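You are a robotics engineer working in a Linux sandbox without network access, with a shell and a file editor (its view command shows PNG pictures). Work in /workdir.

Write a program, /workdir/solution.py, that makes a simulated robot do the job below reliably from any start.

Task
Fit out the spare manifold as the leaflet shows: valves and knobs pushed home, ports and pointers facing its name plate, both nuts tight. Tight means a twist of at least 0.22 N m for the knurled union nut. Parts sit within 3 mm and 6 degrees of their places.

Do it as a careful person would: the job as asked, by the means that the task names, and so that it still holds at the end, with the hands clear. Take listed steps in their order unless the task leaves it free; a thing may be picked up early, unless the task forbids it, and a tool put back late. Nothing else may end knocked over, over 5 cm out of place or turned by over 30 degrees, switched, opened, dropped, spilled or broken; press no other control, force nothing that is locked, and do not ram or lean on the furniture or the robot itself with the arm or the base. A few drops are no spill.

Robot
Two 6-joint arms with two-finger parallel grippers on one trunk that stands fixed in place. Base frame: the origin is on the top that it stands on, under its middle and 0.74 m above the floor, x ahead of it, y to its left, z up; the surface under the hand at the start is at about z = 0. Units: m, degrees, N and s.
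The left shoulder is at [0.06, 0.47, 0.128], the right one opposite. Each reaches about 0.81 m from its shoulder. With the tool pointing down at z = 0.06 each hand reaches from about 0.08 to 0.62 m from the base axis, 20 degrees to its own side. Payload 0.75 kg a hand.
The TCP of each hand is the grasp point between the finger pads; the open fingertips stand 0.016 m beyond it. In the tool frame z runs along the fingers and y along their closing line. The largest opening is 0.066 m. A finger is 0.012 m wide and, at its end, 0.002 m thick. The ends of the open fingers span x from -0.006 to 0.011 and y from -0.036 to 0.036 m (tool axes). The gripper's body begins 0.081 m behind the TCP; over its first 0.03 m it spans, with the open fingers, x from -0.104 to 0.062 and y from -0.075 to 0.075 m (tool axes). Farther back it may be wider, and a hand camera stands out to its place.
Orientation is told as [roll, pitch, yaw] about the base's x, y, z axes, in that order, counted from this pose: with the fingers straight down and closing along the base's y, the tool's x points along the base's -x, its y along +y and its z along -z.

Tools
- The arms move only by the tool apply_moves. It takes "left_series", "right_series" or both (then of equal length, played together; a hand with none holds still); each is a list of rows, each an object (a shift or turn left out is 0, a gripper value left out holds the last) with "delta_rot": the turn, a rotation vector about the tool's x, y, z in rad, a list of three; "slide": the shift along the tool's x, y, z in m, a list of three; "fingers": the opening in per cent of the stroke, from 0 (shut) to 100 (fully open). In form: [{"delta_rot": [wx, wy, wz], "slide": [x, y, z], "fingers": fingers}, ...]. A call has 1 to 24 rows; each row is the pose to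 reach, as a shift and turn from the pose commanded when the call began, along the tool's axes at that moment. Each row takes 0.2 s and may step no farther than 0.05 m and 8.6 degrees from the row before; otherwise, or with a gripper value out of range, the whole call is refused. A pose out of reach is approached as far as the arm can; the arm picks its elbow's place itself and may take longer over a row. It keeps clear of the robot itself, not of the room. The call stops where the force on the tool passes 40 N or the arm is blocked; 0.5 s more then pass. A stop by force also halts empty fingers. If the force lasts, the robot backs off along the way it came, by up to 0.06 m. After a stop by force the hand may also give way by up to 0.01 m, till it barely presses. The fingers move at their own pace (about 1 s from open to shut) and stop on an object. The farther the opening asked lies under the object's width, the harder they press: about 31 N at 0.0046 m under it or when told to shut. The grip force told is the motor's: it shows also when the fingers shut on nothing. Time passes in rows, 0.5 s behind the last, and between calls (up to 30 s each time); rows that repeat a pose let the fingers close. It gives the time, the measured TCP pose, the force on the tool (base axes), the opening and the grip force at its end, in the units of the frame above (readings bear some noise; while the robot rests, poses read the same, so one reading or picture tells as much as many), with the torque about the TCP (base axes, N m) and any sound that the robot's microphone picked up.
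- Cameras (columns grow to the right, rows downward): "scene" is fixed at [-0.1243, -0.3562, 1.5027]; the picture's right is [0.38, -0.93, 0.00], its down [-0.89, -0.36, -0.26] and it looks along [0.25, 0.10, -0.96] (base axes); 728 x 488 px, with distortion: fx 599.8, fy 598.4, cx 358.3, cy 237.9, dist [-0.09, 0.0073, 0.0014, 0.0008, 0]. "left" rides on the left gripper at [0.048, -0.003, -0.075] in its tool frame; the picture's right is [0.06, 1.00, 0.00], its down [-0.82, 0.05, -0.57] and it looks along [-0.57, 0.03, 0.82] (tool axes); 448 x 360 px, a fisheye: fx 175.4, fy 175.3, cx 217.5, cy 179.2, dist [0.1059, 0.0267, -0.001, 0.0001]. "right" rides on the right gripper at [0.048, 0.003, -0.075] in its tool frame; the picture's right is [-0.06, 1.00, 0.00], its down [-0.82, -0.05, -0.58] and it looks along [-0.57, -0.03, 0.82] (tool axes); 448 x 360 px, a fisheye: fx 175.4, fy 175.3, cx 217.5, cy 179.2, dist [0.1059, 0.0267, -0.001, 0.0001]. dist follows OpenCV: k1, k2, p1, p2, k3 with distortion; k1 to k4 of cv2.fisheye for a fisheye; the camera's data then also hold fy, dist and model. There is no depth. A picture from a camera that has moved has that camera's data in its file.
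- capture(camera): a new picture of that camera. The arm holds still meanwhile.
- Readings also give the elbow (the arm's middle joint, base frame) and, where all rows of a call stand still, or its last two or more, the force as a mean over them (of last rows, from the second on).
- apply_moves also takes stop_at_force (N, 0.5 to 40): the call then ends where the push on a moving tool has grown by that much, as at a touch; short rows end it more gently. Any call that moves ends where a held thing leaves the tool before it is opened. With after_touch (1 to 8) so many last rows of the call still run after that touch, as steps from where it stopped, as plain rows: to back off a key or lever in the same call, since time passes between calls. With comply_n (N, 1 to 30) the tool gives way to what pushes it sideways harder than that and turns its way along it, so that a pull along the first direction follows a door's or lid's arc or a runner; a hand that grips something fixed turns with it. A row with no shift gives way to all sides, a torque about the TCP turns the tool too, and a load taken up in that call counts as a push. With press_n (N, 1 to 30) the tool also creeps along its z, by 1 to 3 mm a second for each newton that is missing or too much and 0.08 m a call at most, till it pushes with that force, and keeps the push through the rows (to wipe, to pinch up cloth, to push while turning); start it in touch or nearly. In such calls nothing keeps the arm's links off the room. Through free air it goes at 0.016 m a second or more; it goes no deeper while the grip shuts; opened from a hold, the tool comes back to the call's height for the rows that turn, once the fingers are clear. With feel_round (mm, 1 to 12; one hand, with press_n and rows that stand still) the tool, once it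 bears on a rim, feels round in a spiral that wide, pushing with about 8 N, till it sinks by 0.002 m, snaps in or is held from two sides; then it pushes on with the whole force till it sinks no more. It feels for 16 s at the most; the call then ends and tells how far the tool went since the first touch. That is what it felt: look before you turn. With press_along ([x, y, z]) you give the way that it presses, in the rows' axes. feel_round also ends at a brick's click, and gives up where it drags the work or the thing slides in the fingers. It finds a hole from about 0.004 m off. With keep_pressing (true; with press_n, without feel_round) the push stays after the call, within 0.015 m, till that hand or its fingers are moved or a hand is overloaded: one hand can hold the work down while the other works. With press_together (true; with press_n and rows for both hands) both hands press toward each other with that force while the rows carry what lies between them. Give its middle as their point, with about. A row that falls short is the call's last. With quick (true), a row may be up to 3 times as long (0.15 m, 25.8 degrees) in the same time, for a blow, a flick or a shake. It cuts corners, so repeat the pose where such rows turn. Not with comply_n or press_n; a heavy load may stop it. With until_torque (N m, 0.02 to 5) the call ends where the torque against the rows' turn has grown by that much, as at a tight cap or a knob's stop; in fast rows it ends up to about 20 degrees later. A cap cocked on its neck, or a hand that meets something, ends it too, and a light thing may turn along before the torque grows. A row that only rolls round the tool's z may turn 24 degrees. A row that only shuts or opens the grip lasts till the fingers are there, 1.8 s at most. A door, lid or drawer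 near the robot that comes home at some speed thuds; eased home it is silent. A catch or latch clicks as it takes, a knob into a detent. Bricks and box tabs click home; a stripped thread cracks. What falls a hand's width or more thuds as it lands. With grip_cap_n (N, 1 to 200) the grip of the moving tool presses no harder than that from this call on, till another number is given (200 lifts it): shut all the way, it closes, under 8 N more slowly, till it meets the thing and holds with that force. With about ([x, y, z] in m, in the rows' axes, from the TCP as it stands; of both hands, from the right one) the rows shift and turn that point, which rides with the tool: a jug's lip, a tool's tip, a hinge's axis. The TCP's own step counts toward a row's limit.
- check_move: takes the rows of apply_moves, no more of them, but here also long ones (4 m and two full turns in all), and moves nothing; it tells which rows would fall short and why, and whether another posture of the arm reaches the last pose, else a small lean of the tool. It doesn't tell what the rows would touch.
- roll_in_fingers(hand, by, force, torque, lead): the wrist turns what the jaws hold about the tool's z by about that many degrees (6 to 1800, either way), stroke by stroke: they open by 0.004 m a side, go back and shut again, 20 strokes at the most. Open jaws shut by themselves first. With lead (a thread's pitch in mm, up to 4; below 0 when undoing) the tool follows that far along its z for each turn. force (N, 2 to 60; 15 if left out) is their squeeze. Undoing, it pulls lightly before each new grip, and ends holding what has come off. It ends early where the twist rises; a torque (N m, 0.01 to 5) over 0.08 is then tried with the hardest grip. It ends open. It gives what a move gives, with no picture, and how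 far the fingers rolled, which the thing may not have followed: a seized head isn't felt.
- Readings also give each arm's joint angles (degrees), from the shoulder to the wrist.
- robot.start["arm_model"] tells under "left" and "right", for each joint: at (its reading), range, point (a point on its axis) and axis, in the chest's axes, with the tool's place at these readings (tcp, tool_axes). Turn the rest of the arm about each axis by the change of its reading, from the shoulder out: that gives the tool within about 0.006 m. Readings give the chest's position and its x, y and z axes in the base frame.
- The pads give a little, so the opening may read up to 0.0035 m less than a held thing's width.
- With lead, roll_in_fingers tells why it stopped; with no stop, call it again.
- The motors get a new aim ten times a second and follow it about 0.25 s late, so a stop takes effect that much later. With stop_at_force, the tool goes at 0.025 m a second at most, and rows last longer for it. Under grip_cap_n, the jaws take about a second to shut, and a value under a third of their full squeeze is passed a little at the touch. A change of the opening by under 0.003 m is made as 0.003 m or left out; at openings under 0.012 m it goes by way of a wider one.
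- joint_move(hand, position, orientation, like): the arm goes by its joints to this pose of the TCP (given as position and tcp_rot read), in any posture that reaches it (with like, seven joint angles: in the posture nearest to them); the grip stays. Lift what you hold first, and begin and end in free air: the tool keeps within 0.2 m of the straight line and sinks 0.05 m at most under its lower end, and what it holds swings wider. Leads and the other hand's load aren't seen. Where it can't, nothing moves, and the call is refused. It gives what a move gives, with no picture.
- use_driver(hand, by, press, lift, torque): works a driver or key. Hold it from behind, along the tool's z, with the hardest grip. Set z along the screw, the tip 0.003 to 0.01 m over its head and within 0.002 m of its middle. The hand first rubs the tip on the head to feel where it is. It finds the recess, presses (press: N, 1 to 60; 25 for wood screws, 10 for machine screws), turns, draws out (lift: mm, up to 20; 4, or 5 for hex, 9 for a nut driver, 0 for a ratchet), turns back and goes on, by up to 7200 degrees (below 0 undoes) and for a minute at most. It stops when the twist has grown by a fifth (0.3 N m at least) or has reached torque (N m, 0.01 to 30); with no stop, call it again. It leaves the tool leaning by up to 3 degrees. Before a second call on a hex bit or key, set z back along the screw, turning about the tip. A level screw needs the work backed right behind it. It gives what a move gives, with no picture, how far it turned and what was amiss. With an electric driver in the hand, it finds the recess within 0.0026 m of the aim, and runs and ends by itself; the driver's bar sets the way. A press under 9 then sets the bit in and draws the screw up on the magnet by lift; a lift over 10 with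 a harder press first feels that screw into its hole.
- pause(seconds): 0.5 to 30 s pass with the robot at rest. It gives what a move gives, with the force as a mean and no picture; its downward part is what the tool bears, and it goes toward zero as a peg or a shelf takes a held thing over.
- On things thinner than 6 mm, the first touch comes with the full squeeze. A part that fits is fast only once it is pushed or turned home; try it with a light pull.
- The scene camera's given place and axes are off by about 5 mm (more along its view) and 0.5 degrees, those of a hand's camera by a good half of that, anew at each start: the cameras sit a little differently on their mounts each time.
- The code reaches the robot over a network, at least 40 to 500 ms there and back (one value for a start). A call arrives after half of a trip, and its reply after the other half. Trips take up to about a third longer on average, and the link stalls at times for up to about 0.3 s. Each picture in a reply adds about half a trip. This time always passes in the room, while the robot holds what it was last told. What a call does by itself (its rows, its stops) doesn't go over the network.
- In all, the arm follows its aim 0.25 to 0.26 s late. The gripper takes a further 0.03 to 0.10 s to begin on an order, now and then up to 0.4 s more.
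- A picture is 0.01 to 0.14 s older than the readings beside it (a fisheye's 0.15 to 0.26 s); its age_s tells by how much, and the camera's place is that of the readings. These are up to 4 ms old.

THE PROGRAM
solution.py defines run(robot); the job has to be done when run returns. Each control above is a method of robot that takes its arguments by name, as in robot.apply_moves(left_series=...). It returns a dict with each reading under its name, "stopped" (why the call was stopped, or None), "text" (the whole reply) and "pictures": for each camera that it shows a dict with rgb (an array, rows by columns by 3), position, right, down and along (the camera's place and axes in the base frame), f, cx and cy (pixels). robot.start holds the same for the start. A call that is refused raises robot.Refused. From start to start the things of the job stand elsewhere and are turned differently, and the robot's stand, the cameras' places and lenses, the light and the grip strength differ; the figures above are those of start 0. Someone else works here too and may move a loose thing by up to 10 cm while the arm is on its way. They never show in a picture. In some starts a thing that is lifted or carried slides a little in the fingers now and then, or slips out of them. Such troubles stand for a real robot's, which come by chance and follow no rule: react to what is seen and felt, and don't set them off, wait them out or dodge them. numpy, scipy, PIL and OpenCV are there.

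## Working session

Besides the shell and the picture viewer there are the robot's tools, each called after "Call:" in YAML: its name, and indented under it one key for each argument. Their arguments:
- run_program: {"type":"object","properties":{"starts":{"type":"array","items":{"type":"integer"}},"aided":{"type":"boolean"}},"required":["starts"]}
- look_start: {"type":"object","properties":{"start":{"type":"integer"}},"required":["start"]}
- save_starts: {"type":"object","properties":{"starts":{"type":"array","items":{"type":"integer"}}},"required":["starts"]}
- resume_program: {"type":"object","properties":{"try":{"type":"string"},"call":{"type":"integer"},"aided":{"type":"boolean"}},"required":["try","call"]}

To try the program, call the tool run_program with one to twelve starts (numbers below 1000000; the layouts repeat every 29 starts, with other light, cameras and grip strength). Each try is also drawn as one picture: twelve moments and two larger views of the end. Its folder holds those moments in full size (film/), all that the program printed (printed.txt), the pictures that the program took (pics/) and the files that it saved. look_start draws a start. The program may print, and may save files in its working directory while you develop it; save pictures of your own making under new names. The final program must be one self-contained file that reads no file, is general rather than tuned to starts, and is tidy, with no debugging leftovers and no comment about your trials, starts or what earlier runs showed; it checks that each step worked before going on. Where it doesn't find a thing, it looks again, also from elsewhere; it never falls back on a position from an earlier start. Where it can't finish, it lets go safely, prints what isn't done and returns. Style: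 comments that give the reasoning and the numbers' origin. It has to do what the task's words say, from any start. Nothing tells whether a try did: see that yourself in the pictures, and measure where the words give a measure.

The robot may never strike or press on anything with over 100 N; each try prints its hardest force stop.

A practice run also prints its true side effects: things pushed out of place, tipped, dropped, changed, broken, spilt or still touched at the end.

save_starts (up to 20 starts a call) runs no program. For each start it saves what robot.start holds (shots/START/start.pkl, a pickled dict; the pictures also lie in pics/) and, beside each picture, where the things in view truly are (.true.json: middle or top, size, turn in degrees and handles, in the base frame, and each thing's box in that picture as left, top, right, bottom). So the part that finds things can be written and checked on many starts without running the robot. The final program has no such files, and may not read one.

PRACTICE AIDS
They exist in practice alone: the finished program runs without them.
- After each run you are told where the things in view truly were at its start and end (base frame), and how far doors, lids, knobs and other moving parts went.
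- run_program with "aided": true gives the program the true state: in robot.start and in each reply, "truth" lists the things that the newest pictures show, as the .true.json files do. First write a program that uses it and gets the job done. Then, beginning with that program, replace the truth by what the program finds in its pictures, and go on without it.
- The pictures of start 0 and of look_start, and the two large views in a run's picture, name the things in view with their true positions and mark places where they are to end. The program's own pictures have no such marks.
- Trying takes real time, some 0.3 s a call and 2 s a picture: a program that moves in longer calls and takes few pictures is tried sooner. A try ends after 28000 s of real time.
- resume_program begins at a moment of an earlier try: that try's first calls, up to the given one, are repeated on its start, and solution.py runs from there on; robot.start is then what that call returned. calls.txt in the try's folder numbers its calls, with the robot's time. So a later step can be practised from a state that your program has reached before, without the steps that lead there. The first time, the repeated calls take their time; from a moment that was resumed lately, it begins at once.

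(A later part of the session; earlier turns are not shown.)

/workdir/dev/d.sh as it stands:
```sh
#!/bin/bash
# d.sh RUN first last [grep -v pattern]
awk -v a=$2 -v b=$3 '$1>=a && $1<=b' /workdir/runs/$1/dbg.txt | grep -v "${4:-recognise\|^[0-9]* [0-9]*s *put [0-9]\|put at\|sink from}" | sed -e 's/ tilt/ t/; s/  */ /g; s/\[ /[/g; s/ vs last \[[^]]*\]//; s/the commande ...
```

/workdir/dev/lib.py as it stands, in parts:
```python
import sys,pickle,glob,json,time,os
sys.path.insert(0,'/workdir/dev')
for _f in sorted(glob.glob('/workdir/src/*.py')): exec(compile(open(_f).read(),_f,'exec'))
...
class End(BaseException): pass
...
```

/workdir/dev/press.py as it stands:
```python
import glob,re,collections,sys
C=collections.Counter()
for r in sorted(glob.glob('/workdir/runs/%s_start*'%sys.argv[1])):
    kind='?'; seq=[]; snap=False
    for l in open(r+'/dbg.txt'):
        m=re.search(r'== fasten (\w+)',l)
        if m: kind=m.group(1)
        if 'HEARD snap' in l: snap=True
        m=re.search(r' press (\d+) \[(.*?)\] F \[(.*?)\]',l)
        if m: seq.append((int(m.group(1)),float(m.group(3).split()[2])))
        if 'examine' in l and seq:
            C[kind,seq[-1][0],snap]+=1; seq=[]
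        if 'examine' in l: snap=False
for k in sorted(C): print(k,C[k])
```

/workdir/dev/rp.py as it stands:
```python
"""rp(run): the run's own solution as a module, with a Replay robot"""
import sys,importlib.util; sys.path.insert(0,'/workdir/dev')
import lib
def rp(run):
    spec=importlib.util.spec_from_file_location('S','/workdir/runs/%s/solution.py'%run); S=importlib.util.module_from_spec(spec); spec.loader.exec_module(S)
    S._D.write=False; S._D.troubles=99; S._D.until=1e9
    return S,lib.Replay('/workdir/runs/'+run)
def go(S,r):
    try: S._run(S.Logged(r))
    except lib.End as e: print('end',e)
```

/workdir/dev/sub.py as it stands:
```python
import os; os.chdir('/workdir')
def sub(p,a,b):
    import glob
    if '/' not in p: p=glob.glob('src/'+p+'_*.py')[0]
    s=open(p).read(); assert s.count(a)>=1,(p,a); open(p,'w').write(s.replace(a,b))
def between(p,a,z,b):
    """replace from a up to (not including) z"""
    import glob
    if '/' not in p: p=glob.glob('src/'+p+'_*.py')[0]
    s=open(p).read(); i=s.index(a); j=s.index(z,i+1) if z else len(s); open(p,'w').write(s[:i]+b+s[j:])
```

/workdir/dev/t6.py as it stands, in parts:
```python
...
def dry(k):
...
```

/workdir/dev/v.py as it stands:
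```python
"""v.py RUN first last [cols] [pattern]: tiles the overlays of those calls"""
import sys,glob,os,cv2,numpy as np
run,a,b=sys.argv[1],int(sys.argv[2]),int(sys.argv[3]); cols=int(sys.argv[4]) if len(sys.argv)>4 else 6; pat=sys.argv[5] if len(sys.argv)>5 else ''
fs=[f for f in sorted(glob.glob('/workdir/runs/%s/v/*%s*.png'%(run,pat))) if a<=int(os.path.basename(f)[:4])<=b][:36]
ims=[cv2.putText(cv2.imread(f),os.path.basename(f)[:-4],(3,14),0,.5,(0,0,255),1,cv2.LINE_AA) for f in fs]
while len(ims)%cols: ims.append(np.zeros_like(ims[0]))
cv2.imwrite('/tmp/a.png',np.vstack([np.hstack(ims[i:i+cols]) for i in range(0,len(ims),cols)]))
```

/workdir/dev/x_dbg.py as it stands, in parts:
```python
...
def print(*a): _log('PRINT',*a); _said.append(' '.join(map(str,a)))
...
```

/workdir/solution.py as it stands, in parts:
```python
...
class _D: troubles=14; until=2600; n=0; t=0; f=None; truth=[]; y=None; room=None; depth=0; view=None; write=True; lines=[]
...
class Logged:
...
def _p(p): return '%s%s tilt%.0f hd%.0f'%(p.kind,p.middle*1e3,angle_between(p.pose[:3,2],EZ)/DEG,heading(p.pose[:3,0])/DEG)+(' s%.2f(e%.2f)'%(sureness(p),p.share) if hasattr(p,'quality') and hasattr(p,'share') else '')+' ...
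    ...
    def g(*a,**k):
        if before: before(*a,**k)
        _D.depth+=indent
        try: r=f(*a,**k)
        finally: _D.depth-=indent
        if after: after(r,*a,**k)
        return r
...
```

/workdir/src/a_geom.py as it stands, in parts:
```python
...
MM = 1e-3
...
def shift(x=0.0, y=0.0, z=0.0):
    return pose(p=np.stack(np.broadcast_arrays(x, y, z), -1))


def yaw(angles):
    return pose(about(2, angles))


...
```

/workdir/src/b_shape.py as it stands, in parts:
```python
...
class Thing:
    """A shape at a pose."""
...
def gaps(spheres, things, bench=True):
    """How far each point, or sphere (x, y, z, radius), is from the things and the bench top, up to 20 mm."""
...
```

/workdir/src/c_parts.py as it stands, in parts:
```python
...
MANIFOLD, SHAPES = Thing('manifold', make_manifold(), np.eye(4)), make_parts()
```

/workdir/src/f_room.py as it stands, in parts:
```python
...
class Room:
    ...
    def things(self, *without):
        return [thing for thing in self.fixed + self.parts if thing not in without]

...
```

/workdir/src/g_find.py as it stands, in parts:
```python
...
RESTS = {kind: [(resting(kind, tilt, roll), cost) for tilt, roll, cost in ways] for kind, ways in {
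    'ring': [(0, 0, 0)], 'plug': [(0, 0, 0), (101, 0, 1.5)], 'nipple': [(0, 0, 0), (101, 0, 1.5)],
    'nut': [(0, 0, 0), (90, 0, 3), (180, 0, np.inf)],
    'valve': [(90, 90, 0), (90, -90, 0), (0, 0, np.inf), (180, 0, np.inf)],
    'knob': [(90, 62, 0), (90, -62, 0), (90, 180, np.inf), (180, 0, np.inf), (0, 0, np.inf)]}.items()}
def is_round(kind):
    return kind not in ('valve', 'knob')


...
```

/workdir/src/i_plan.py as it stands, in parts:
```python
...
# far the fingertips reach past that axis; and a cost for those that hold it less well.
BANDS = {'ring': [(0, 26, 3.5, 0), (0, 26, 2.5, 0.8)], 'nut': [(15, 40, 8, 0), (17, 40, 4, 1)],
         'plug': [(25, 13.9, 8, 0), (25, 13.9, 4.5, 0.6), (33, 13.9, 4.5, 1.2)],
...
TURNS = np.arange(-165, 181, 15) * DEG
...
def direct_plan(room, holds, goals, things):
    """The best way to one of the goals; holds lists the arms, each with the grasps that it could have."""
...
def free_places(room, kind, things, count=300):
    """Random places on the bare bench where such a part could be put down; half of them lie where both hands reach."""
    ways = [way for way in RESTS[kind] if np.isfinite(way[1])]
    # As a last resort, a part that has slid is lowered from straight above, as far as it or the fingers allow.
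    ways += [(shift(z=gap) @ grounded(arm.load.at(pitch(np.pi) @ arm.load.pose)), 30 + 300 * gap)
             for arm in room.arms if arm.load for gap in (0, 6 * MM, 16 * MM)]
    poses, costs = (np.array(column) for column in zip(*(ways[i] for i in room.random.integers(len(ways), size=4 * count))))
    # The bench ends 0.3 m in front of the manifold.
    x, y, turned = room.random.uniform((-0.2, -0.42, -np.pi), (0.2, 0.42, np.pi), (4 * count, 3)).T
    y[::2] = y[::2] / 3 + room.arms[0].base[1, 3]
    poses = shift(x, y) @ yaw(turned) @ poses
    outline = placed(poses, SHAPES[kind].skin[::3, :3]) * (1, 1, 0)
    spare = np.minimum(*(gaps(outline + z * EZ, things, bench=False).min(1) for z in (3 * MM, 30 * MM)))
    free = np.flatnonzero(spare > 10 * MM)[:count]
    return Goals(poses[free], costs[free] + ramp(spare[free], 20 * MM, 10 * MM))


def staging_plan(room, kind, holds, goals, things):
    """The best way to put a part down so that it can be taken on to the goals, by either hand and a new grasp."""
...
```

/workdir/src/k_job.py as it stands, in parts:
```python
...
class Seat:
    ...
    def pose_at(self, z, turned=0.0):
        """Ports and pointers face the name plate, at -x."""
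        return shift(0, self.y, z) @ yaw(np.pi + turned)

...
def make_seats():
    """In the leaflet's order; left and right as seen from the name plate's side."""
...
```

Call:
run_program:
  starts: [59,60,61,62,63,65,96]
  aided: true

```text
start 59: the program ran to its end; ended at 1793 s after 944 calls; force stops 0; side effects: none; picture: runs/024_start59/film.png
truly, at the start (base frame, m): centring ring middle [0.446, 0.125, 0.006], turned -123.0 degrees; hose nipple middle [0.441, 0.386, 0.02], turned -38.0 degrees; centring ring middle [0.064, 0.143, 0.006], turned 67.0 degrees; blanking plug middle [0.432, 0.041, 0.02], turned -124.0 degrees; manifold y valve middle [0.389, -0.082, 0.015], turned 146.0 degrees; cream stem knob middle [0.205, 0.059, 0.012], turned 136.0 degrees; manifold y valve middle [0.354, -0.39, 0.021], turned 106.0 degrees; cream stem knob middle [0.229, 0.202, 0.013], turned 89.0 degrees; manifold y valve middle [0.226, -0.063, 0.018], turned 167.0 degrees; cream stem knob middle [0.303, 0.257, 0.019], turned -29.0 degrees; manifold y valve middle [0.339, -0.248, 0.021], turned 0.0 degrees; cream stem knob middle [0.192, 0.314, 0.012], turned 177.0 degrees; knurled union nut middle [0.081, 0.287, 0.013], turned 98.0 degrees; knurled union nut middle [0.376, 0.112, 0.013], turned 132.0 degrees; fittings board middle [0.335, 0.27, 0.015], turned -90.0 degrees; new cartridge middle [0.275, 0.4, 0.028], turned -90.0 degrees
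truly, at the end (base frame, m): hose nipple middle [0.279, 0.142, 0.114], turned -145.0 degrees; blanking plug middle [0.28, -0.182, 0.114], turned -125.0 degrees; manifold y valve middle [0.261, 0.012, 0.105], turned -90.0 degrees; cream stem knob middle [0.274, -0.053, 0.143], turned -89.0 degrees; manifold y valve middle [0.261, -0.052, 0.105], turned -90.0 degrees; cream stem knob middle [0.274, -0.116, 0.143], turned -91.0 degrees; manifold y valve middle [0.261, 0.076, 0.105], turned -90.0 degrees; cream stem knob middle [0.274, 0.077, 0.143], turned -91.0 degrees; manifold y valve middle [0.261, -0.116, 0.105], turned -90.0 degrees; cream stem knob middle [0.274, 0.012, 0.143], turned -89.0 degrees; knurled union nut middle [0.28, 0.142, 0.092], turned -22.0 degrees; knurled union nut middle [0.28, -0.182, 0.092], turned -165.0 degrees; black thumb nut middle [0.285, 0.506, 0.124], turned -90.0 degrees; red clamp bar middle [0.285, 0.55, 0.109], turned -90.0 degrees; black thumb nut middle [0.285, 0.594, 0.124], turned -90.0 degrees; clear trap hood middle [0.285, 0.55, 0.068], turned -90.0 degrees
3 troubles; The manifold is fitted out.; t 1793 cpu 116 s, 291 MB

start 60: the program ran to its end; ended at 1551 s after 787 calls; force stops 0; side effects: none; picture: runs/024_start60/film.png
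truly, at the start (base frame, m): centring ring middle [0.155, 0.042, 0.006], turned -135.0 degrees; hose nipple middle [0.373, 0.006, 0.02], turned -116.0 degrees; centring ring middle [0.261, 0.165, 0.012], turned 131.0 degrees; blanking plug middle [0.203, -0.032, 0.02], turned 79.0 degrees; manifold y valve middle [0.37, -0.557, 0.015], turned 155.0 degrees; cream stem knob middle [0.484, 0.048, 0.012], turned -39.0 degrees; manifold y valve middle [0.253, -0.521, 0.016], turned -109.0 degrees; cream stem knob middle [0.355, -0.149, 0.015], turned 73.0 degrees; manifold y valve middle [0.451, -0.175, 0.015], turned 139.0 degrees; cream stem knob middle [0.38, -0.066, 0.012], turned -73.0 degrees; manifold y valve middle [0.433, -0.41, 0.018], turned 11.0 degrees; cream stem knob middle [0.13, -0.163, 0.013], turned -113.0 degrees; knurled union nut middle [0.4, 0.29, 0.013], turned 142.0 degrees; knurled union nut middle [0.128, -0.043, 0.013], turned 88.0 degrees; fittings board middle [0.346, 0.167, 0.015], turned -90.0 degrees; valve board middle [0.304, -0.416, 0.011], turned -88.0 degrees
truly, at the end (base frame, m): hose nipple middle [0.28, 0.043, 0.114], turned -103.0 degrees; blanking plug middle [0.28, -0.281, 0.114], turned 47.0 degrees; manifold y valve middle [0.261, -0.152, 0.105], turned -90.0 degrees; cream stem knob middle [0.274, -0.024, 0.143], turned -90.0 degrees; manifold y valve middle [0.261, -0.216, 0.105], turned -89.0 degrees; cream stem knob middle [0.274, -0.216, 0.143], turned -90.0 degrees; manifold y valve middle [0.261, -0.024, 0.105], turned -91.0 degrees; cream stem knob middle [0.274, -0.152, 0.143], turned -90.0 degrees; manifold y valve middle [0.261, -0.088, 0.105], turned -90.0 degrees; cream stem knob middle [0.274, -0.088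, 0.143], turned -90.0 degrees; knurled union nut middle [0.28, 0.042, 0.092], turned 156.0 degrees; knurled union nut middle [0.28, -0.282, 0.092], turned 75.0 degrees; black thumb nut middle [0.285, 0.494, 0.124], turned -90.0 degrees; black thumb nut middle [0.285, 0.406, 0.124], turned -90.0 degrees; red clamp bar middle [0.285, 0.45, 0.109], turned -90.0 degrees; clear trap hood middle [0.285, 0.45, 0.068], turned -90.0 degrees
0 troubles; The manifold is fitted out.; t 1550 cpu 103 s, 301 MB

start 61: the program ran to its end; ended at 1307 s after 794 calls; force stops 0; side effects: none; picture: runs/024_start61/film.png
truly, at the start (base frame, m): centring ring middle [0.402, 0.186, 0.006], turned 111.0 degrees; hose nipple middle [0.456, -0.064, 0.02], turned -111.0 degrees; centring ring middle [0.465, 0.219, 0.006], turned -112.0 degrees; blanking plug middle [0.078, 0.091, 0.02], turned -159.0 degrees; manifold y valve middle [0.477, -0.388, 0.015], turned 64.0 degrees; cream stem knob middle [0.412, -0.078, 0.012], turned 6.0 degrees; manifold y valve middle [0.148, -0.225, 0.015], turned 108.0 degrees; cream stem knob middle [0.18, -0.033, 0.012], turned 53.0 degrees; manifold y valve middle [0.156, -0.596, 0.015], turned -74.0 degrees; cream stem knob middle [0.223, 0.087, 0.018], turned 170.0 degrees; manifold y valve middle [0.394, -0.259, 0.015], turned 91.0 degrees; cream stem knob middle [0.306, 0.091, 0.018], turned -134.0 degrees; knurled union nut middle [0.387, -0.012, 0.016], turned -95.0 degrees; knurled union nut middle [0.437, -0.178, 0.013], turned -52.0 degrees; black thumb nut middle [0.285, 0.306, 0.124], turned -90.0 degrees; new cartridge middle [0.275, 0.2, 0.028], turned -90.0 degrees
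truly, at the end (base frame, m): hose nipple middle [0.28, -0.057, 0.114], turned -97.0 degrees; blanking plug middle [0.28, -0.382, 0.114], turned -130.0 degrees; manifold y valve middle [0.261, -0.252, 0.105], turned -89.0 degrees; cream stem knob middle [0.274, -0.124, 0.143], turned -89.0 degrees; manifold y valve middle [0.261, -0.124, 0.105], turned -90.0 degrees; cream stem knob middle [0.274, -0.188, 0.143], turned -90.0 degrees; manifold y valve middle [0.261, -0.316, 0.105], turned -90.0 degrees; cream stem knob middle [0.274, -0.252, 0.143], turned -90.0 degrees; manifold y valve middle [0.261, -0.188, 0.105], turned -91.0 degrees; cream stem knob middle [0.274, -0.316, 0.143], turned -90.0 degrees; knurled union nut middle [0.28, -0.058, 0.092], turned -109.0 degrees; knurled union nut middle [0.28, -0.382, 0.092], turned -63.0 degrees; black thumb nut middle [0.285, 0.394, 0.124], turned -90.0 degrees; red clamp bar middle [0.285, 0.35, 0.109], turned -90.0 degrees; black thumb nut middle [0.285, 0.306, 0.124], turned -90.0 degrees; clear trap hood middle [0.285, 0.35, 0.068], turned -90.0 degrees
0 troubles; The manifold is fitted out.; t 1307 cpu 148 s, 311 MB

start 62: the program ran to its end; ended at 508 s after 283 calls; force stops 0; side effects: none; picture: runs/024_start62/film.png
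truly, at the start (base frame, m): centring ring middle [0.383, 0.153, 0.006], turned -52.0 degrees; hose nipple middle [0.579, 0.261, 0.02], turned 98.0 degrees; centring ring middle [0.298, 0.269, 0.012], turned 50.0 degrees; blanking plug middle [0.06, 0.203, 0.02], turned -105.0 degrees; manifold y valve middle [0.207, -0.353, 0.018], turned 169.0 degrees; cream stem knob middle [0.362, 0.397, 0.012], turned 30.0 degrees; manifold y valve middle [0.346, -0.275, 0.021], turned -102.0 degrees; cream stem knob middle [0.366, -0.024, 0.012], turned -94.0 degrees; manifold y valve middle [0.294, -0.464, 0.015], turned 154.0 degrees; cream stem knob middle [0.443, 0.051, 0.012], turned -41.0 degrees; manifold y valve middle [0.205, -0.105, 0.016], turned 174.0 degrees; cream stem knob middle [0.177, 0.146, 0.012], turned -53.0 degrees; knurled union nut middle [0.23, 0.001, 0.017], turned -28.0 degrees; knurled union nut middle [0.449, 0.154, 0.013], turned 41.0 degrees; fittings board middle [0.335, 0.27, 0.015], turned -90.0 degrees; valve board middle [0.341, -0.326, 0.011], turned -85.0 degrees
truly, at the end (base frame, m): centring ring middle [0.28, -0.182, 0.092], turned 155.0 degrees; hose nipple middle [0.28, 0.142, 0.114], turned -179.0 degrees; blanking plug middle [0.28, -0.183, 0.114], turned 150.0 degrees; manifold y valve middle [0.207, -0.353, 0.018], turned 169.0 degrees; cream stem knob middle [0.362, 0.397, 0.012], turned 30.0 degrees; manifold y valve middle [0.346, -0.275, 0.021], turned -102.0 degrees; cream stem knob middle [0.366, -0.024, 0.012], turned -94.0 degrees; manifold y valve middle [0.294, -0.464, 0.015], turned 154.0 degrees; cream stem knob middle [0.443, 0.051, 0.012], turned -41.0 degrees; manifold y valve middle [0.205, -0.106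, 0.016], turned 173.0 degrees; cream stem knob middle [0.177, 0.146, 0.012], turned -53.0 degrees; knurled union nut middle [0.204, -0.012, 0.013], turned 33.0 degrees; knurled union nut middle [0.28, 0.142, 0.092], turned 41.0 degrees; fittings board middle [0.335, 0.27, 0.015], turned -90.0 degrees; valve board middle [0.341, -0.326, 0.011], turned -85.0 degrees; leaflet middle [0.605, -0.051, 0.133], turned -89.0 degrees
lf.robot, name)(**arguments)
                    ~~~~~~~~~~~~~~~~~~~~~~~~~^^^^^^^^^^^^^
  File "solution.py", line 2246, in f
    if len(_said)>=_D.troubles or _D.t>_D.until: raise SystemError('capped')
                                                 ^^^^^^^^^^^^^^^^^^^^^^^^^^^
SystemError: capped

13 troubles; right union nut: no hand can take the nut and set it down; t 508 cpu 71 s, 317 MB

start 63: the program ran to its end; ended at 1244 s after 784 calls; force stops 0; side effects: none; picture: runs/024_start63/film.png
truly, at the start (base frame, m): centring ring middle [0.346, 0.263, 0.006], turned 149.0 degrees; hose nipple middle [0.462, 0.29, 0.02], turned -161.0 degrees; centring ring middle [0.169, -0.012, 0.006], turned 169.0 degrees; blanking plug middle [0.42, -0.006, 0.02], turned 177.0 degrees; manifold y valve middle [0.368, -0.212, 0.015], turned -100.0 degrees; cream stem knob middle [0.178, 0.11, 0.012], turned -22.0 degrees; manifold y valve middle [0.462, -0.28, 0.015], turned 164.0 degrees; cream stem knob middle [0.349, -0.1, 0.012], turned -27.0 degrees; manifold y valve middle [0.41, -0.404, 0.019], turned 146.0 degrees; cream stem knob middle [0.485, 0.174, 0.012], turned 135.0 degrees; manifold y valve middle [0.201, -0.261, 0.016], turned 161.0 degrees; cream stem knob middle [0.229, 0.064, 0.016], turned -172.0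 degrees; knurled union nut middle [0.335, -0.021, 0.016], turned 118.0 degrees; knurled union nut middle [0.169, -0.069, 0.013], turned 110.0 degrees; fittings board middle [0.335, 0.17, 0.015], turned -90.0 degrees; new cartridge middle [0.275, 0.3, 0.028], turned -90.0 degrees
truly, at the end (base frame, m): hose nipple middle [0.28, 0.041, 0.114], turned 17.0 degrees; blanking plug middle [0.28, -0.282, 0.114], turned 160.0 degrees; manifold y valve middle [0.261, -0.152, 0.105], turned -90.0 degrees; cream stem knob middle [0.274, -0.024, 0.143], turned -90.0 degrees; manifold y valve middle [0.261, -0.024, 0.105], turned -91.0 degrees; cream stem knob middle [0.274, -0.152, 0.143], turned -90.0 degrees; manifold y valve middle [0.261, -0.087, 0.105], turned -92.0 degrees; cream stem knob middle [0.274, -0.215, 0.143], turned -92.0 degrees; manifold y valve middle [0.261, -0.215, 0.105], turned -93.0 degrees; cream stem knob middle [0.274, -0.088, 0.143], turned -91.0 degrees; knurled union nut middle [0.28, 0.042, 0.092], turned 178.0 degrees; knurled union nut middle [0.28, -0.282, 0.092], turned 21.0 degrees; black thumb nut middle [0.285, 0.494, 0.124], turned -90.0 degrees; black thumb nut middle [0.285, 0.406, 0.124], turned -90.0 degrees; red clamp bar middle [0.285, 0.45, 0.109], turned -90.0 degrees; clear trap hood middle [0.285, 0.45, 0.068], turned -90.0 degrees
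1 troubles; The manifold is fitted out.; t 1244 cpu 99 s, 297 MB

start 65: the program ran to its end; ended at 1711 s after 941 calls; force stops 0; side effects: none; picture: runs/024_start65/film.png
truly, at the start (base frame, m): centring ring middle [0.369, -0.038, 0.006], turned -166.0 degrees; hose nipple middle [0.156, 0.053, 0.02], turned -61.0 degrees; centring ring middle [0.152, 0.291, 0.006], turned -79.0 degrees; blanking plug middle [0.103, 0.074, 0.02], turned 51.0 degrees; manifold y valve middle [0.112, -0.046, 0.015], turned -97.0 degrees; cream stem knob middle [0.427, 0.37, 0.012], turned 11.0 degrees; manifold y valve middle [0.366, -0.434, 0.021], turned -118.0 degrees; cream stem knob middle [0.367, -0.09, 0.012], turned 43.0 degrees; manifold y valve middle [0.424, -0.26, 0.02], turned 53.0 degrees; cream stem knob middle [0.444, -0.051, 0.012], turned -90.0 degrees; manifold y valve middle [0.127, -0.186, 0.015], turned 0.0 degrees; cream stem knob middle [0.456, 0.192, 0.012], turned -143.0 degrees; knurled union nut middle [0.608, 0.245, 0.013], turned -24.0 degrees; knurled union nut middle [0.457, 0.084, 0.013], turned -159.0 degrees; fittings board middle [0.339, 0.282, 0.015], turned -90.0 degrees; leaflet middle [0.611, -0.015, 0.133], turned -89.0 degrees
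truly, at the end (base frame, m): hose nipple middle [0.28, 0.143, 0.114], turned -117.0 degrees; blanking plug middle [0.28, -0.182, 0.114], turned 6.0 degrees; manifold y valve middle [0.261, -0.116, 0.105], turned -90.0 degrees; cream stem knob middle [0.274, -0.117, 0.143], turned -90.0 degrees; manifold y valve middle [0.261, 0.013, 0.105], turned -93.0 degrees; cream stem knob middle [0.274, 0.077, 0.143], turned -90.0 degrees; manifold y valve middle [0.261, 0.076, 0.105], turned -90.0 degrees; cream stem knob middle [0.274, -0.051, 0.143], turned -91.0 degrees; manifold y valve middle [0.261, -0.051, 0.105], turned -93.0 degrees; cream stem knob middle [0.274, 0.012, 0.143], turned -90.0 degrees; knurled union nut middle [0.28, -0.182, 0.092], turned 78.0 degrees; knurled union nut middle [0.28, 0.142, 0.092], turned -106.0 degrees; black thumb nut middle [0.285, 0.506, 0.124], turned -90.0 degrees; red clamp bar middle [0.285, 0.55, 0.109], turned -90.0 degrees; black thumb nut middle [0.285, 0.594, 0.124], turned -90.0 degrees; clear trap hood middle [0.285, 0.55, 0.068], turned -90.0 degrees
2 troubles; The manifold is fitted out.; t 1711 cpu 173 s, 310 MB

start 96: the program ran to its end; ended at 1706 s after 845 calls; force stops 0; side effects: none; picture: runs/024_start96/film.png
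truly, at the start (base frame, m): centring ring middle [0.437, 0.365, 0.006], turned -17.0 degrees; hose nipple middle [0.196, 0.243, 0.023], turned 82.0 degrees; centring ring middle [0.423, 0.023, 0.006], turned -76.0 degrees; blanking plug middle [0.198, 0.01, 0.02], turned 110.0 degrees; manifold y valve middle [0.106, -0.061, 0.015], turned 118.0 degrees; cream stem knob middle [0.075, 0.214, 0.012], turned -55.0 degrees; manifold y valve middle [0.108, -0.255, 0.015], turned -113.0 degrees; cream stem knob middle [0.488, 0.288, 0.02], turned 41.0 degrees; manifold y valve middle [0.416, -0.09, 0.015], turned 154.0 degrees; cream stem knob middle [0.108, 0.32, 0.012], turned -5.0 degrees; manifold y valve middle [0.32, -0.458, 0.019], turned -114.0 degrees; cream stem knob middle [0.08, 0.065, 0.013], turned 68.0 degrees; knurled union nut middle [0.443, 0.155, 0.013], turned 89.0 degrees; knurled union nut middle [0.336, 0.001, 0.016], turned -62.0 degrees; black thumb nut middle [0.285, 0.506, 0.124], turned -90.0 degrees; red clamp bar middle [0.285, 0.55, 0.109], turned -90.0 degrees
truly, at the end (base frame, m): hose nipple middle [0.279, 0.142, 0.114], turned -159.0 degrees; blanking plug middle [0.281, -0.182, 0.114], turned -1.0 degrees; manifold y valve middle [0.261, 0.076, 0.105], turned -90.0 degrees; cream stem knob middle [0.273, 0.012, 0.143], turned -88.0 degrees; manifold y valve middle [0.261, -0.116, 0.105], turned -90.0 degrees; cream stem knob middle [0.274, -0.052, 0.143], turned -91.0 degrees; manifold y valve middle [0.261, 0.013, 0.105], turned -91.0 degrees; cream stem knob middle [0.274, 0.076, 0.143], turned -91.0 degrees; manifold y valve middle [0.261, -0.052, 0.105], turned -90.0 degrees; cream stem knob middle [0.274, -0.116,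 0.143], turned -90.0 degrees; knurled union nut middle [0.28, 0.142, 0.092], turned 121.0 degrees; knurled union nut middle [0.28, -0.182, 0.092], turned 149.0 degrees; black thumb nut middle [0.285, 0.506, 0.124], turned -90.0 degrees; red clamp bar middle [0.285, 0.55, 0.109], turned -90.0 degrees; clear trap hood middle [0.285, 0.55, 0.068], turned -90.0 degrees; brown cartridge middle [0.285, 0.55, 0.061], turned -90.0 degrees
3 troubles; The manifold is fitted out.; t 1706 cpu 96 s, 306 MB
```

```bash
cd /workdir; for r in runs/024_*; do echo == $r; grep -E "PRINT|STOPPED" $r/dbg.txt | grep -v "sank and\|torque grew" | sed 's/  */ /g' | cut -c1-130 | uniq -f2 ; done; python dev/press.py 024;  W=170 bash dev/d.sh 024_start62 235 283 | head -40
```

```text
== runs/024_start59
409 846s PRINT valve 1: the valve 1 does not sit right
499 1005s PRINT valve 2: the valve 2 does not sit right
900 1723s PRINT knob 4: the knob 4 did not go home
944 1793s PRINT The manifold is fitted out.
== runs/024_start60
787 1550s PRINT The manifold is fitted out.
== runs/024_start61
794 1307s PRINT The manifold is fitted out.
== runs/024_start62
250 460s STOPPED stopped in row 7 (right hand): the held thing left the tool; the commanded pose is now the measured one
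250 460s PRINT right union nut: the right arm was stopped on its way
250 460s PRINT right union nut: a nut slipped out of the fingers
261 478s PRINT right union nut: no hand can take the nut and set it down
== runs/024_start63
424 729s PRINT valve 3: a valve was not where it had been seen
784 1244s PRINT The manifold is fitted out.
== runs/024_start65
216 404s PRINT hose nipple: the hose nipple does not sit right
276 510s PRINT left union nut: a nut was not where it had been seen
941 1711s PRINT The manifold is fitted out.
== runs/024_start96
89 198s PRINT right centring ring: a ring was not where it had been seen
437 948s PRINT valve 2: the fingers met something
662 1354s PRINT knob 2: the knob 2 did not go home
845 1706s PRINT The manifold is fitted out.
('knob', 6, False) 5
('knob', 12, True) 5
('knob', 18, True) 14
('knob', 23, True) 5
('knob', 27, False) 2
('right', 6, False) 4
('valve', 6, False) 9
('valve', 18, True) 20
('valve', 23, True) 4
235 examine left union nut z80.7 xy [0.4 0.2] nut[0.2 162. 93.2] t2 hd180 s1.33(e0.73) err[0.2 0. 1.2] tt0 ty41 2
235 == bring right union nut
237 take right nut[-45. 23. 10.6] t22 hd-1 s1.12(e0.64) err[5. 2. -6.4] tt15 ty-28 band [0. 0. 17.] lean 0 cost 1.2 toolz [0.4 0.1 -0.9]
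242 last look nut[-45.1 22.5 13. ] t22 hd-2 s1.55(e0.72) err[4.9 1.5 -4. ] tt15 ty-28
246 closed in [-0.5 0.6 -0.5 -0.1 0.1 0.1] q [78.3 30.6 87.4 -25.5 56.5 77.9]
249 held w38.5 vs plan [3.8 0.4 -7.4 1.3 6.1 -0.1] nut[-53.4 21.3 68.8] t16 hd-2 s1.29(e0.64) err[-1.4 0.3 1.8] tt15 ty-28
250 STOPPED stopped in row 7 (right hand): the held thing left the tool; 
250 HEARD thud
250 PRINT right union nut: the right arm was stopped on its way
250 == put aside
250 PRINT right union nut: a nut slipped out of the fingers
251 anchor moved [-0.2 0. -0. ] in 0.9 s
259 search done; missing [] cpu 53
259 == bring right union nut
261 PRINT right union nut: no hand can take the nut and set it down
261 == bring right union nut
263 PRINT right union nut: no hand can take the nut and set it down
263 == bring right union nut
265 PRINT right union nut: no hand can take the nut and set it down
265 == bring right union nut
267 PRINT right union nut: no hand can take the nut and set it down
267 == bring right union nut
269 PRINT right union nut: no hand can take the nut and set it down
269 == bring right union nut
271 PRINT right union nut: no hand can take the nut and set it down
271 == bring right union nut
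273 PRINT right union nut: no hand can take the nut and set it down
273 == bring right union nut
275 PRINT right union nut: no hand can take the nut and set it down
275 == bring right union nut
277 PRINT right union nut: no hand can take the nut and set it down
277 == bring right union nut
279 PRINT right union nut: no hand can take the nut and set it down
279 == bring right union nut
281 PRINT right union nut: no hand can take the nut and set it down
281 == bring right union nut
283 PRINT right union nut: no hand can take the nut and set it down
283 == bring right union nut
283 Traceback (most recent call last):
```

```bash
cd /workdir; W=170 bash dev/d.sh 024_start62 235 263 zzz | grep -E "recog|search"; grep -m3 "^5[0-9] .* nut" runs/024_start62/dbg.txt | cut -c1-150; export OMP_NUM_THREADS=1; cat > dev/t30.py <<'E'
from rp import *
import pickle
S,r=rp('024_start62'); H=S.plan_for
def plan_for(room,kind,holds,goals,things):
    if S._D.n>255:
        print(S._D.n,[(a.name,len(g),g['cost'][:3]) for a,g in holds],[S._p(p) for p in room.parts if p.kind=='nut'])
        print(S.direct_plan(room,holds,goals,things).cost,S.staging_plan(room,kind,holds,goals,things).cost)
        print([(t.kind,(t.middle*1e3).round()) for t in things])
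        raise lib.End('ok')
    return H(room,kind,holds,goals,things)
S.plan_for=plan_for; go(S,r)
E
python dev/t30.py; python dev/v.py 024_start62 236 263 6
```

```text
237 recognise nut[-45. 23. 10.6] t22 hd-1 s1.54(e0.80) err[5. 2. -6.4] tt15 ty-28
259 recognise nut[-76.7 8.2 11.4] t179 hd-180 s1.23(e0.63) err[-0.7 0.2 -1.6] tt180 ty33
259 search done; missing [] cpu 53
261 recognise nut[-77.2 8.2 13.1] t179 hd-180 s1.27(e0.66) err[-1.2 0.2 0.1] tt180 ty33
263 recognise nut[-77.1 8.2 12.9] t179 hd-180 s1.22(e0.63) err[-1.1 0.2 -0.1] tt180 ty33
53 81s    nut[168.9 174.   12.8] tilt0 hd-0 s1.48(e0.83) err[-0.1 -0.  -0.2] tt0 ty41
53 81s    nut[-52.2  20.9  15.1] tilt2 hd-0 s1.12(e0.64) err[-2.2 -0.1 -1.9] tt15 ty-28
261 [('left', 124, array([1., 1., 1.])), ('right', 136, array([1., 1., 1.]))] ['nut[ -0.  162.1  93.2] tilt0 hd180 s1.48(e0.83) err[-0.   0.1  1.2] tt0 ty41', 'nut[-77.2   8.2  13.1] tilt179 hd-180 s1.23(e0.63) err[-1.2  0.2  0.1] tt180 ty33']
inf inf
[('manifold', array([ 0.,  0., 45.])), ('mast', array([-281.,   34.,  450.])), ('arm', array([-221.,  504.,   88.])), ('arm', array([-220., -436.,   88.])), ('board', array([ 54., 290.,  14.])), ('board', array([  61., -305.,   12.])), ('cartridge', array([ -5., 420.,  27.])), ('trap', array([  5., 571.,  67.])), ('leaflet', array([391., -30.,  85.])), ('leaflet', array([404., 575.,  88.])), ('valve', array([  14., -444.,   15.])), ('valve', array([  66., -255.,   21.])), ('valve', array([ -73., -334.,   17.])), ('valve', array([-75., -85.,  16.])), ('knob', array([ 82., 418.,  11.])), ('knob', array([85., -4., 11.])), ('knob', array([-104.,  166.,   11.])), ('knob', array([163.,  71.,  12.])), ('ring', array([  0., 162.,  92.])), ('ring', array([   0., -162.,   92.])), ('nipple', array([ -0., 162., 114.])),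 ('plug', array([  -0., -162.,  114.])), ('nut', array([ -0., 162.,  93.]))]
end ok
```

View /tmp/a.png

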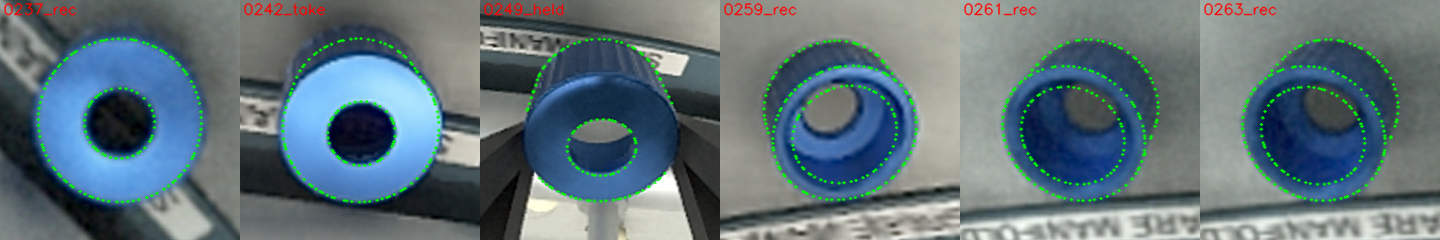

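```bash
cd /workdir; export OMP_NUM_THREADS=1; cat > /tmp/e1.py <<'E'
import sys; sys.path.insert(0,'/workdir/dev')
from sub import *
sub('i','''    ways = [way for way in RESTS[kind] if np.isfinite(way[1])]
''','''    ways = [(rest @ yaw(roll * is_round(kind)), cost) for rest, cost in RESTS[kind] if np.isfinite(cost) for roll in TURNS]
''')
sub('i','''for arm in room.arms if arm.load for gap in (0, 6 * MM, 16 * MM)]''','''for arm in room.arms if arm.load for gap in (0, 6 * MM, 16 * MM)] * len(TURNS)''')
sub('i',"'nut': [(15, 40, 8, 0), (17, 40, 4, 1)]","'nut': [(15, 40, 8, 0), (17, 40, 4, 1), (10, 40, 4, 1)]")
E
python /tmp/e1.py; cat > dev/t31.py <<'E'
"""dry run: one part in each rest at random places, brought to the last seat of its kind"""
import t6, lib
from lib import *
def once(k,kind,ri,seed):
    rng=np.random.default_rng(seed); info={}
    def parts_of(k,room,V):
        seats=make_seats(); last=max(i for i,s in enumerate(seats) if s.kind==kind); room.parts=[]
        for i,s in enumerate(seats):
            s.done=i!=last
            if i<last: s.part=Thing(s.kind,SHAPES[s.kind],s.pose_at(s.home)); room.parts.append(s.part)
        while True:
            p=Thing(kind,SHAPES[kind],shift(rng.uniform(-.2,.2),rng.uniform(-.3,.3))@yaw(rng.uniform(-3.14,3.14))@RESTS[kind][ri][0]@yaw(rng.uniform(0,6)*is_round(kind)))
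            if gaps(p.skin,room.things(),bench=False).min()>0: break
        room.parts.append(p); info['seats']=seats; info['at']=(p.middle*1e3).round()[:2]; lib.missing=lambda *a:[]; lib.fasten=lambda room,seat:setattr(seat,'done',True)
    t6.parts_of=parts_of; t6.missing=lambda r:[]; t6.make_seats=lambda:info['seats']
    saved=dict(lib.__dict__); out,left,rob,t=t6.dry(k); lib.__dict__.update(saved)
    return info['at'],out,left
if __name__=='__main__':
  for spec in sys.argv[2:]:
    kind,ri=spec.split(':'); res=[]
    for n in range(int(sys.argv[1])):
        at,out,left=once([1,3,2,4][n%4],kind,int(ri),n); res.append(len(out) if not left else 'X')
        if left or len(out)>3: print('  ',kind,ri,n,at,left,' '.join(out[:4])[:250],flush=True)
    print(kind,ri,res,flush=True)
E
cd dev; python t31.py 10 nut:2 nut:1 plug:1 > /tmp/o1 & python t31.py 10 knob:2 knob:3 valve:2 valve:3 > /tmp/o2; wait; cat /tmp/o1 /tmp/o2
```

```text
nut 2 [2, 2, 2, 2, 2, 2, 2, 2, 2, 2]
nut 1 [1, 1, 1, 1, 1, 1, 1, 1, 1, 1]
plug 1 [1, 1, 1, 1, 1, 1, 2, 1, 1, 1]
knob 2 [1, 1, 1, 1, 1, 1, 1, 1, 1, 1]
knob 3 [2, 2, 2, 2, 2, 2, 2, 2, 2, 2]
valve 2 [1, 1, 1, 1, 1, 1, 1, 1, 1, 1]
   valve 3 7 [119. -19.] ['valve 4'] !!valve 4: no hand can take the valve and set it down !!valve 4: no hand can take the valve and set it down !!valve 4: no hand can take the valve and set it down !!valve 4: no hand can take the valve and set it down
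valve 3 [2, 2, 2, 2, 2, 2, 2, 'X', 2, 2]
```

```bash
cd /workdir; W=150 bash dev/d.sh 024_start59 385 410; W=150 bash dev/d.sh 024_start59 480 500 | tail -7; W=150 bash dev/d.sh 024_start59 888 912;  W=150 bash dev/d.sh 024_start65 165 240; W=150 bash dev/d.sh 024_start96 425 440;  W=150 bash dev/d.sh 024_start96 648 672
```

```text
387 STOPPED stopped in row 3 (left hand): it sank and bears again, or is held from two sides; 
387 press 6 [-1.8 96.6 99.5] F [1.4 -1.1 0.8] w27.8
387 sunk [1. -0. 5.2] F [1.4 -1.1 0.8] w27.8
389 anchor moved [-0. -0. 0.] in 1.0 s
394 examine valve 1 z81.6 xy [0.2 0.1] valve[4.5 117.2 119.2] t4 hd76 s1.42(e0.76) axerr[0.4 0.3 -0.8] tt5 dh-0 2
394 == fasten valve 1 turned -104.1 False
396 above left q [-60.3 19.6 65.4 0.1 94.6 43.8]
398 closed in [0.3 -0.2 0.4 0.2 0.1 0. ] q [-60.1 20.1 75.8 -0.2 84.3 44. ]
409 examine valve 1 z81.8 xy [0.2 -0.2] valve[-24. 95.6 117.7] t8 hd180 s1.43(e0.75) axerr[-0.2 -0.5 -0.3] tt9 dh-0 3
409 PRINT valve 1: the valve 1 does not sit right
409 == bring valve 1
484 examine valve 2 z81.5 xy [0.3 0.3] valve[-6.8 51.4 119.7] t5 hd119 s1.46(e0.78) axerr[0.3 0.4 -0.3] tt5 dh0 2
484 == fasten valve 2 turned -60.7 False
487 above left q [-63.5 35.3 40.4 -0.7 104.4 -3.2]
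489 closed in [-0.1 0. -1.5 0.2 0.1 0. ] q [-63.6 33.3 54. -0.3 92.9 -2.8]
499 examine valve 2 z81.8 xy [0.4 -0. ] valve[-23.7 32.1 117.7] t8 hd-180 s1.46(e0.77) axerr[0.1 0.2 -0.3] tt8 dh0 3
499 PRINT valve 2: the valve 2 does not sit right
499 == bring valve 2
888 above right q [59.1 10.6 73.8 -0.1 95.3 -121.1]
892 press 12 [-3.8 -93.4 183.9] F [4.4 8.6 16.9] w0.0
893 press 18 [-3.8 -93. 183.5] F [3.7 6.3 23.6] w0.0
894 press 23 [-4.1 -92. 182.9] F [1. 2.9 26.7] w0.0
895 press 27 [-4. -91. 182.9] F [4.5 7.7 32.9] w0.0
898 anchor moved [0.5 0.4 0.8] in 1.6 s
900 examine knob 4 z149.3 xy [-0.3 0.2] knob[-5.7 -95.7 147.8] t2 hd180 s1.89(e0.65) axerr[0.3 0.4 -0.2] tt0 dh1 2
900 PRINT knob 4: the knob 4 did not go home
900 == fasten knob 4 turned -0.3 False
902 above right q [59.1 10.3 74.7 -0.2 94.6 -120.8]
906 press 12 [-3.4 -94.2 183.2] F [2.8 7.4 17.1] w0.0
907 HEARD snap
907 press 18 [-3.3 -95. 178.5] F [2.2 1.7 20.4] w0.0
910 anchor moved [0.3 0.1 1.3] in 1.6 s
912 examine knob 4 z144.2 xy [-0.2 -0.1] knob[-5.7 -96. 142.7] t1 hd180 s1.88(e0.66) axerr[0.3 0. -0.3] tt0 dh1 2
912 == fasten knob 4 turned -0.4 True
165 sunk [-0.2 0.1 0.8] F [1.5 4.4 11.7] w24.3
170 examine right centring ring z91.9 xy [-0.4 0.2] ring[-0.4 -161.9 91.9] t0 hd180 s1.55(e0.79) err[-0.4 0.1 -0.1] tt0 ty178 2
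170 == bring hose nipple
173 take left nipple[-125. 73.8 19.7] t1 hd-0 s1.36(e0.64) err[-1. 0.8 -0.3] tt0 ty-61 band [0. 0. 25.] lean 0 cost 0.0 toolz [-0. -0. -1.]
176 last look nipple[-125.4 73.2 20.4] t1 hd-0 s1.27(e0.64) err[-1.4 0.2 0.4] tt0 ty-61
178 closed in [-0.3 -0.5 -1. 0.1 0.1 0.1] q [-77.1 21.6 98.6 -1.5 59.1 58.6]
181 held w12.2 vs plan [10.2 -0.1 2.7 -1.1 -30.4 -0.4] nipple[-121. 79.2 68.5] t32 hd-4 s0.86(e0.40) err[4. 5.2 -1.5] tt0 ty-60
184 held w12.2 vs plan [10.2 -0.1 2.7 -1.1 -30.4 -0.4] nipple[-1.7 164.6 130.2] t0 hd-90 s0.71(e0.33) err[4.3 -4.4 2.2] tt32 ty-148
188 held w12.2 vs plan [10.2 -0.1 2.7 -1.1 -30.4 -0.4] nipple[-0.9 161.4 123.3] t0 hd-90 s0.73(e0.33) err[5.1 -4.6 2.3] tt32 ty-149
191 sunk [0.6 -1.5 7. ] F [-1.9 0.8 14.6] w12.4
197 held w12.2 vs plan [10.2 -0.1 2.7 -1.1 -30.4 -0.4] nipple[-0.9 162.2 131.5] t0 hd-120 s0.27(e0.13) err[2.1 -6.8 4.5] tt19 ty-179
200 held w12.2 vs plan [10.2 -0.1 2.7 -1.1 -30.4 -0.4] nipple[0. 163. 122.4] t0 hd-120 s0.33(e0.16) err[2. -7. 3.4] tt19 ty-179
202 sunk [-0.1 -2.4 5.9] F [0.1 -0.9 12.9] w12.4
205 held w12.2 vs plan [-0. 0.1 2.6 -0.3 -16. -0.1] nipple[-2.5 169.5 128.1] t14 hd-121 s1.09(e0.54) err[0.5 -0.5 -0.9] tt13 ty-179
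207 held w12.2 vs plan [0.4 0.1 2.8 -0.4 -14.2 -0.2] nipple[0.4 161.7 123.4] t2 hd-120 s1.14(e0.61) err[-0.6 -0.3 -0.6] tt1 ty-180
209 sunk [0.3 0.3 3.2] F [0.5 2.1 9.1] w12.2
216 examine hose nipple z96.4 xy [0.2 2.1] nipple[0.1 167.8 116.1] t10 hd175 s1.23(e0.59) err[0.1 -0.2 0.1] tt11 ty-179 3
216 PRINT hose nipple: the hose nipple does not sit right
216 == bring hose nipple
220 take left nipple[-0.2 167.8 115.8] t11 hd-178 s1.36(e0.64) err[-0.2 -0.2 -0.2] tt11 ty-179 band [0. 0. 25.] lean 0 cost 0.0 toolz [-0. -0.2 -1. ]
223 last look nipple[-0. 166.9 115.9] t12 hd-178 s1.33(e0.65) err[-0. -1.1 -0.1] tt11 ty-179
225 closed in [0.9 0.3 0.2 0.2 -0.1 0.3] q [-51.7 2.4 107.5 -9. 61.4 85.2]
228 held w12.4 vs plan [-0.1 -0. -1.6 0.4 0.9 -0.4] nipple[0.6 167.5 164.8] t11 hd-178 s0.81(e0.55) err[0.6 -0.5 -0.2] tt11 ty-178
230 held w12.2 vs plan [-0.1 -0. -1.6 0.4 0.9 -0.4] nipple[-0.2 162. 132. ] t0 hd-120 s0.80(e0.48) err[-0.2 0. -0. ] tt0 ty-121
233 held w12.2 vs plan [-0.1 -0. -1.6 0.4 0.9 -0.4] nipple[0. 161.8 123.6] t0 hd-120 s0.73(e0.44) err[0. -0.2 0.6] tt0 ty-121
236 sunk [-0.3 0.3 0.7] F [-0.1 -0.8 9.4] w12.2
427 examine valve 2 z73.9 xy [-0.2 -0.1] valve[-9.2 48.2 113. ] t0 hd120 s1.33(e0.74) axerr[0.7 0.1 -0. ] tt0 dh-0 2
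427 == fasten valve 2 turned -60.2 False
430 above left q [-63.7 32.6 47.1 -0.8 100.6 -3.6]
436 anchor moved [0. 0.2 0.4] in 1.2 s
437 PRINT valve 2: the fingers met something
437 == fasten valve 2 turned -60.2 False
439 above left q [-63.8 33.2 45.4 -0.1 101.6 -3.9]
648 examine knob 2 z152.9 xy [0.6 -0.1] knob[-4.9 31.9 151.5] t2 hd-179 s1.93(e0.66) axerr[0.1 0.7 0.5] tt2 dh-1 2
648 == fasten knob 2 turned 0.6 False
650 above left q [-64.2 36. 33.6 0.1 110.6 130.7]
654 press 12 [-5.1 33. 185.1] F [6.5 -12.9 18.7] w0.0
655 press 18 [-6.2 32.3 184.3] F [3.1 -8.4 25.3] w0.0
656 press 23 [-6.5 31.5 183.7] F [4.9 -9.9 32.6] w0.0
657 press 27 [-6.7 30.6 183.1] F [3.3 -10.7 36. ] w0.0
660 anchor moved [0.3 -0.5 1.2] in 1.9 s
662 examine knob 2 z150.3 xy [0.1 0.3] knob[-5.4 32.2 148.7] t0 hd-178 s2.17(e0.75) axerr[0.6 0.1 -0.3] tt1 dh-0 2
662 PRINT knob 2: the knob 2 did not go home
662 == fasten knob 2 turned 1.5 False
664 above left q [-64.1 35.8 34.4 0. 110. 130.5]
669 press 12 [-4.3 32. 183.3] F [5.8 -13.3 18. ] w0.0
670 press 18 [-4.6 31.4 182.4] F [5.1 -9.6 26.1] w0.0
671 HEARD snap
671 press 23 [-4.1 31. 177.8] F [5.5 -10. 32.2] w0.0
```

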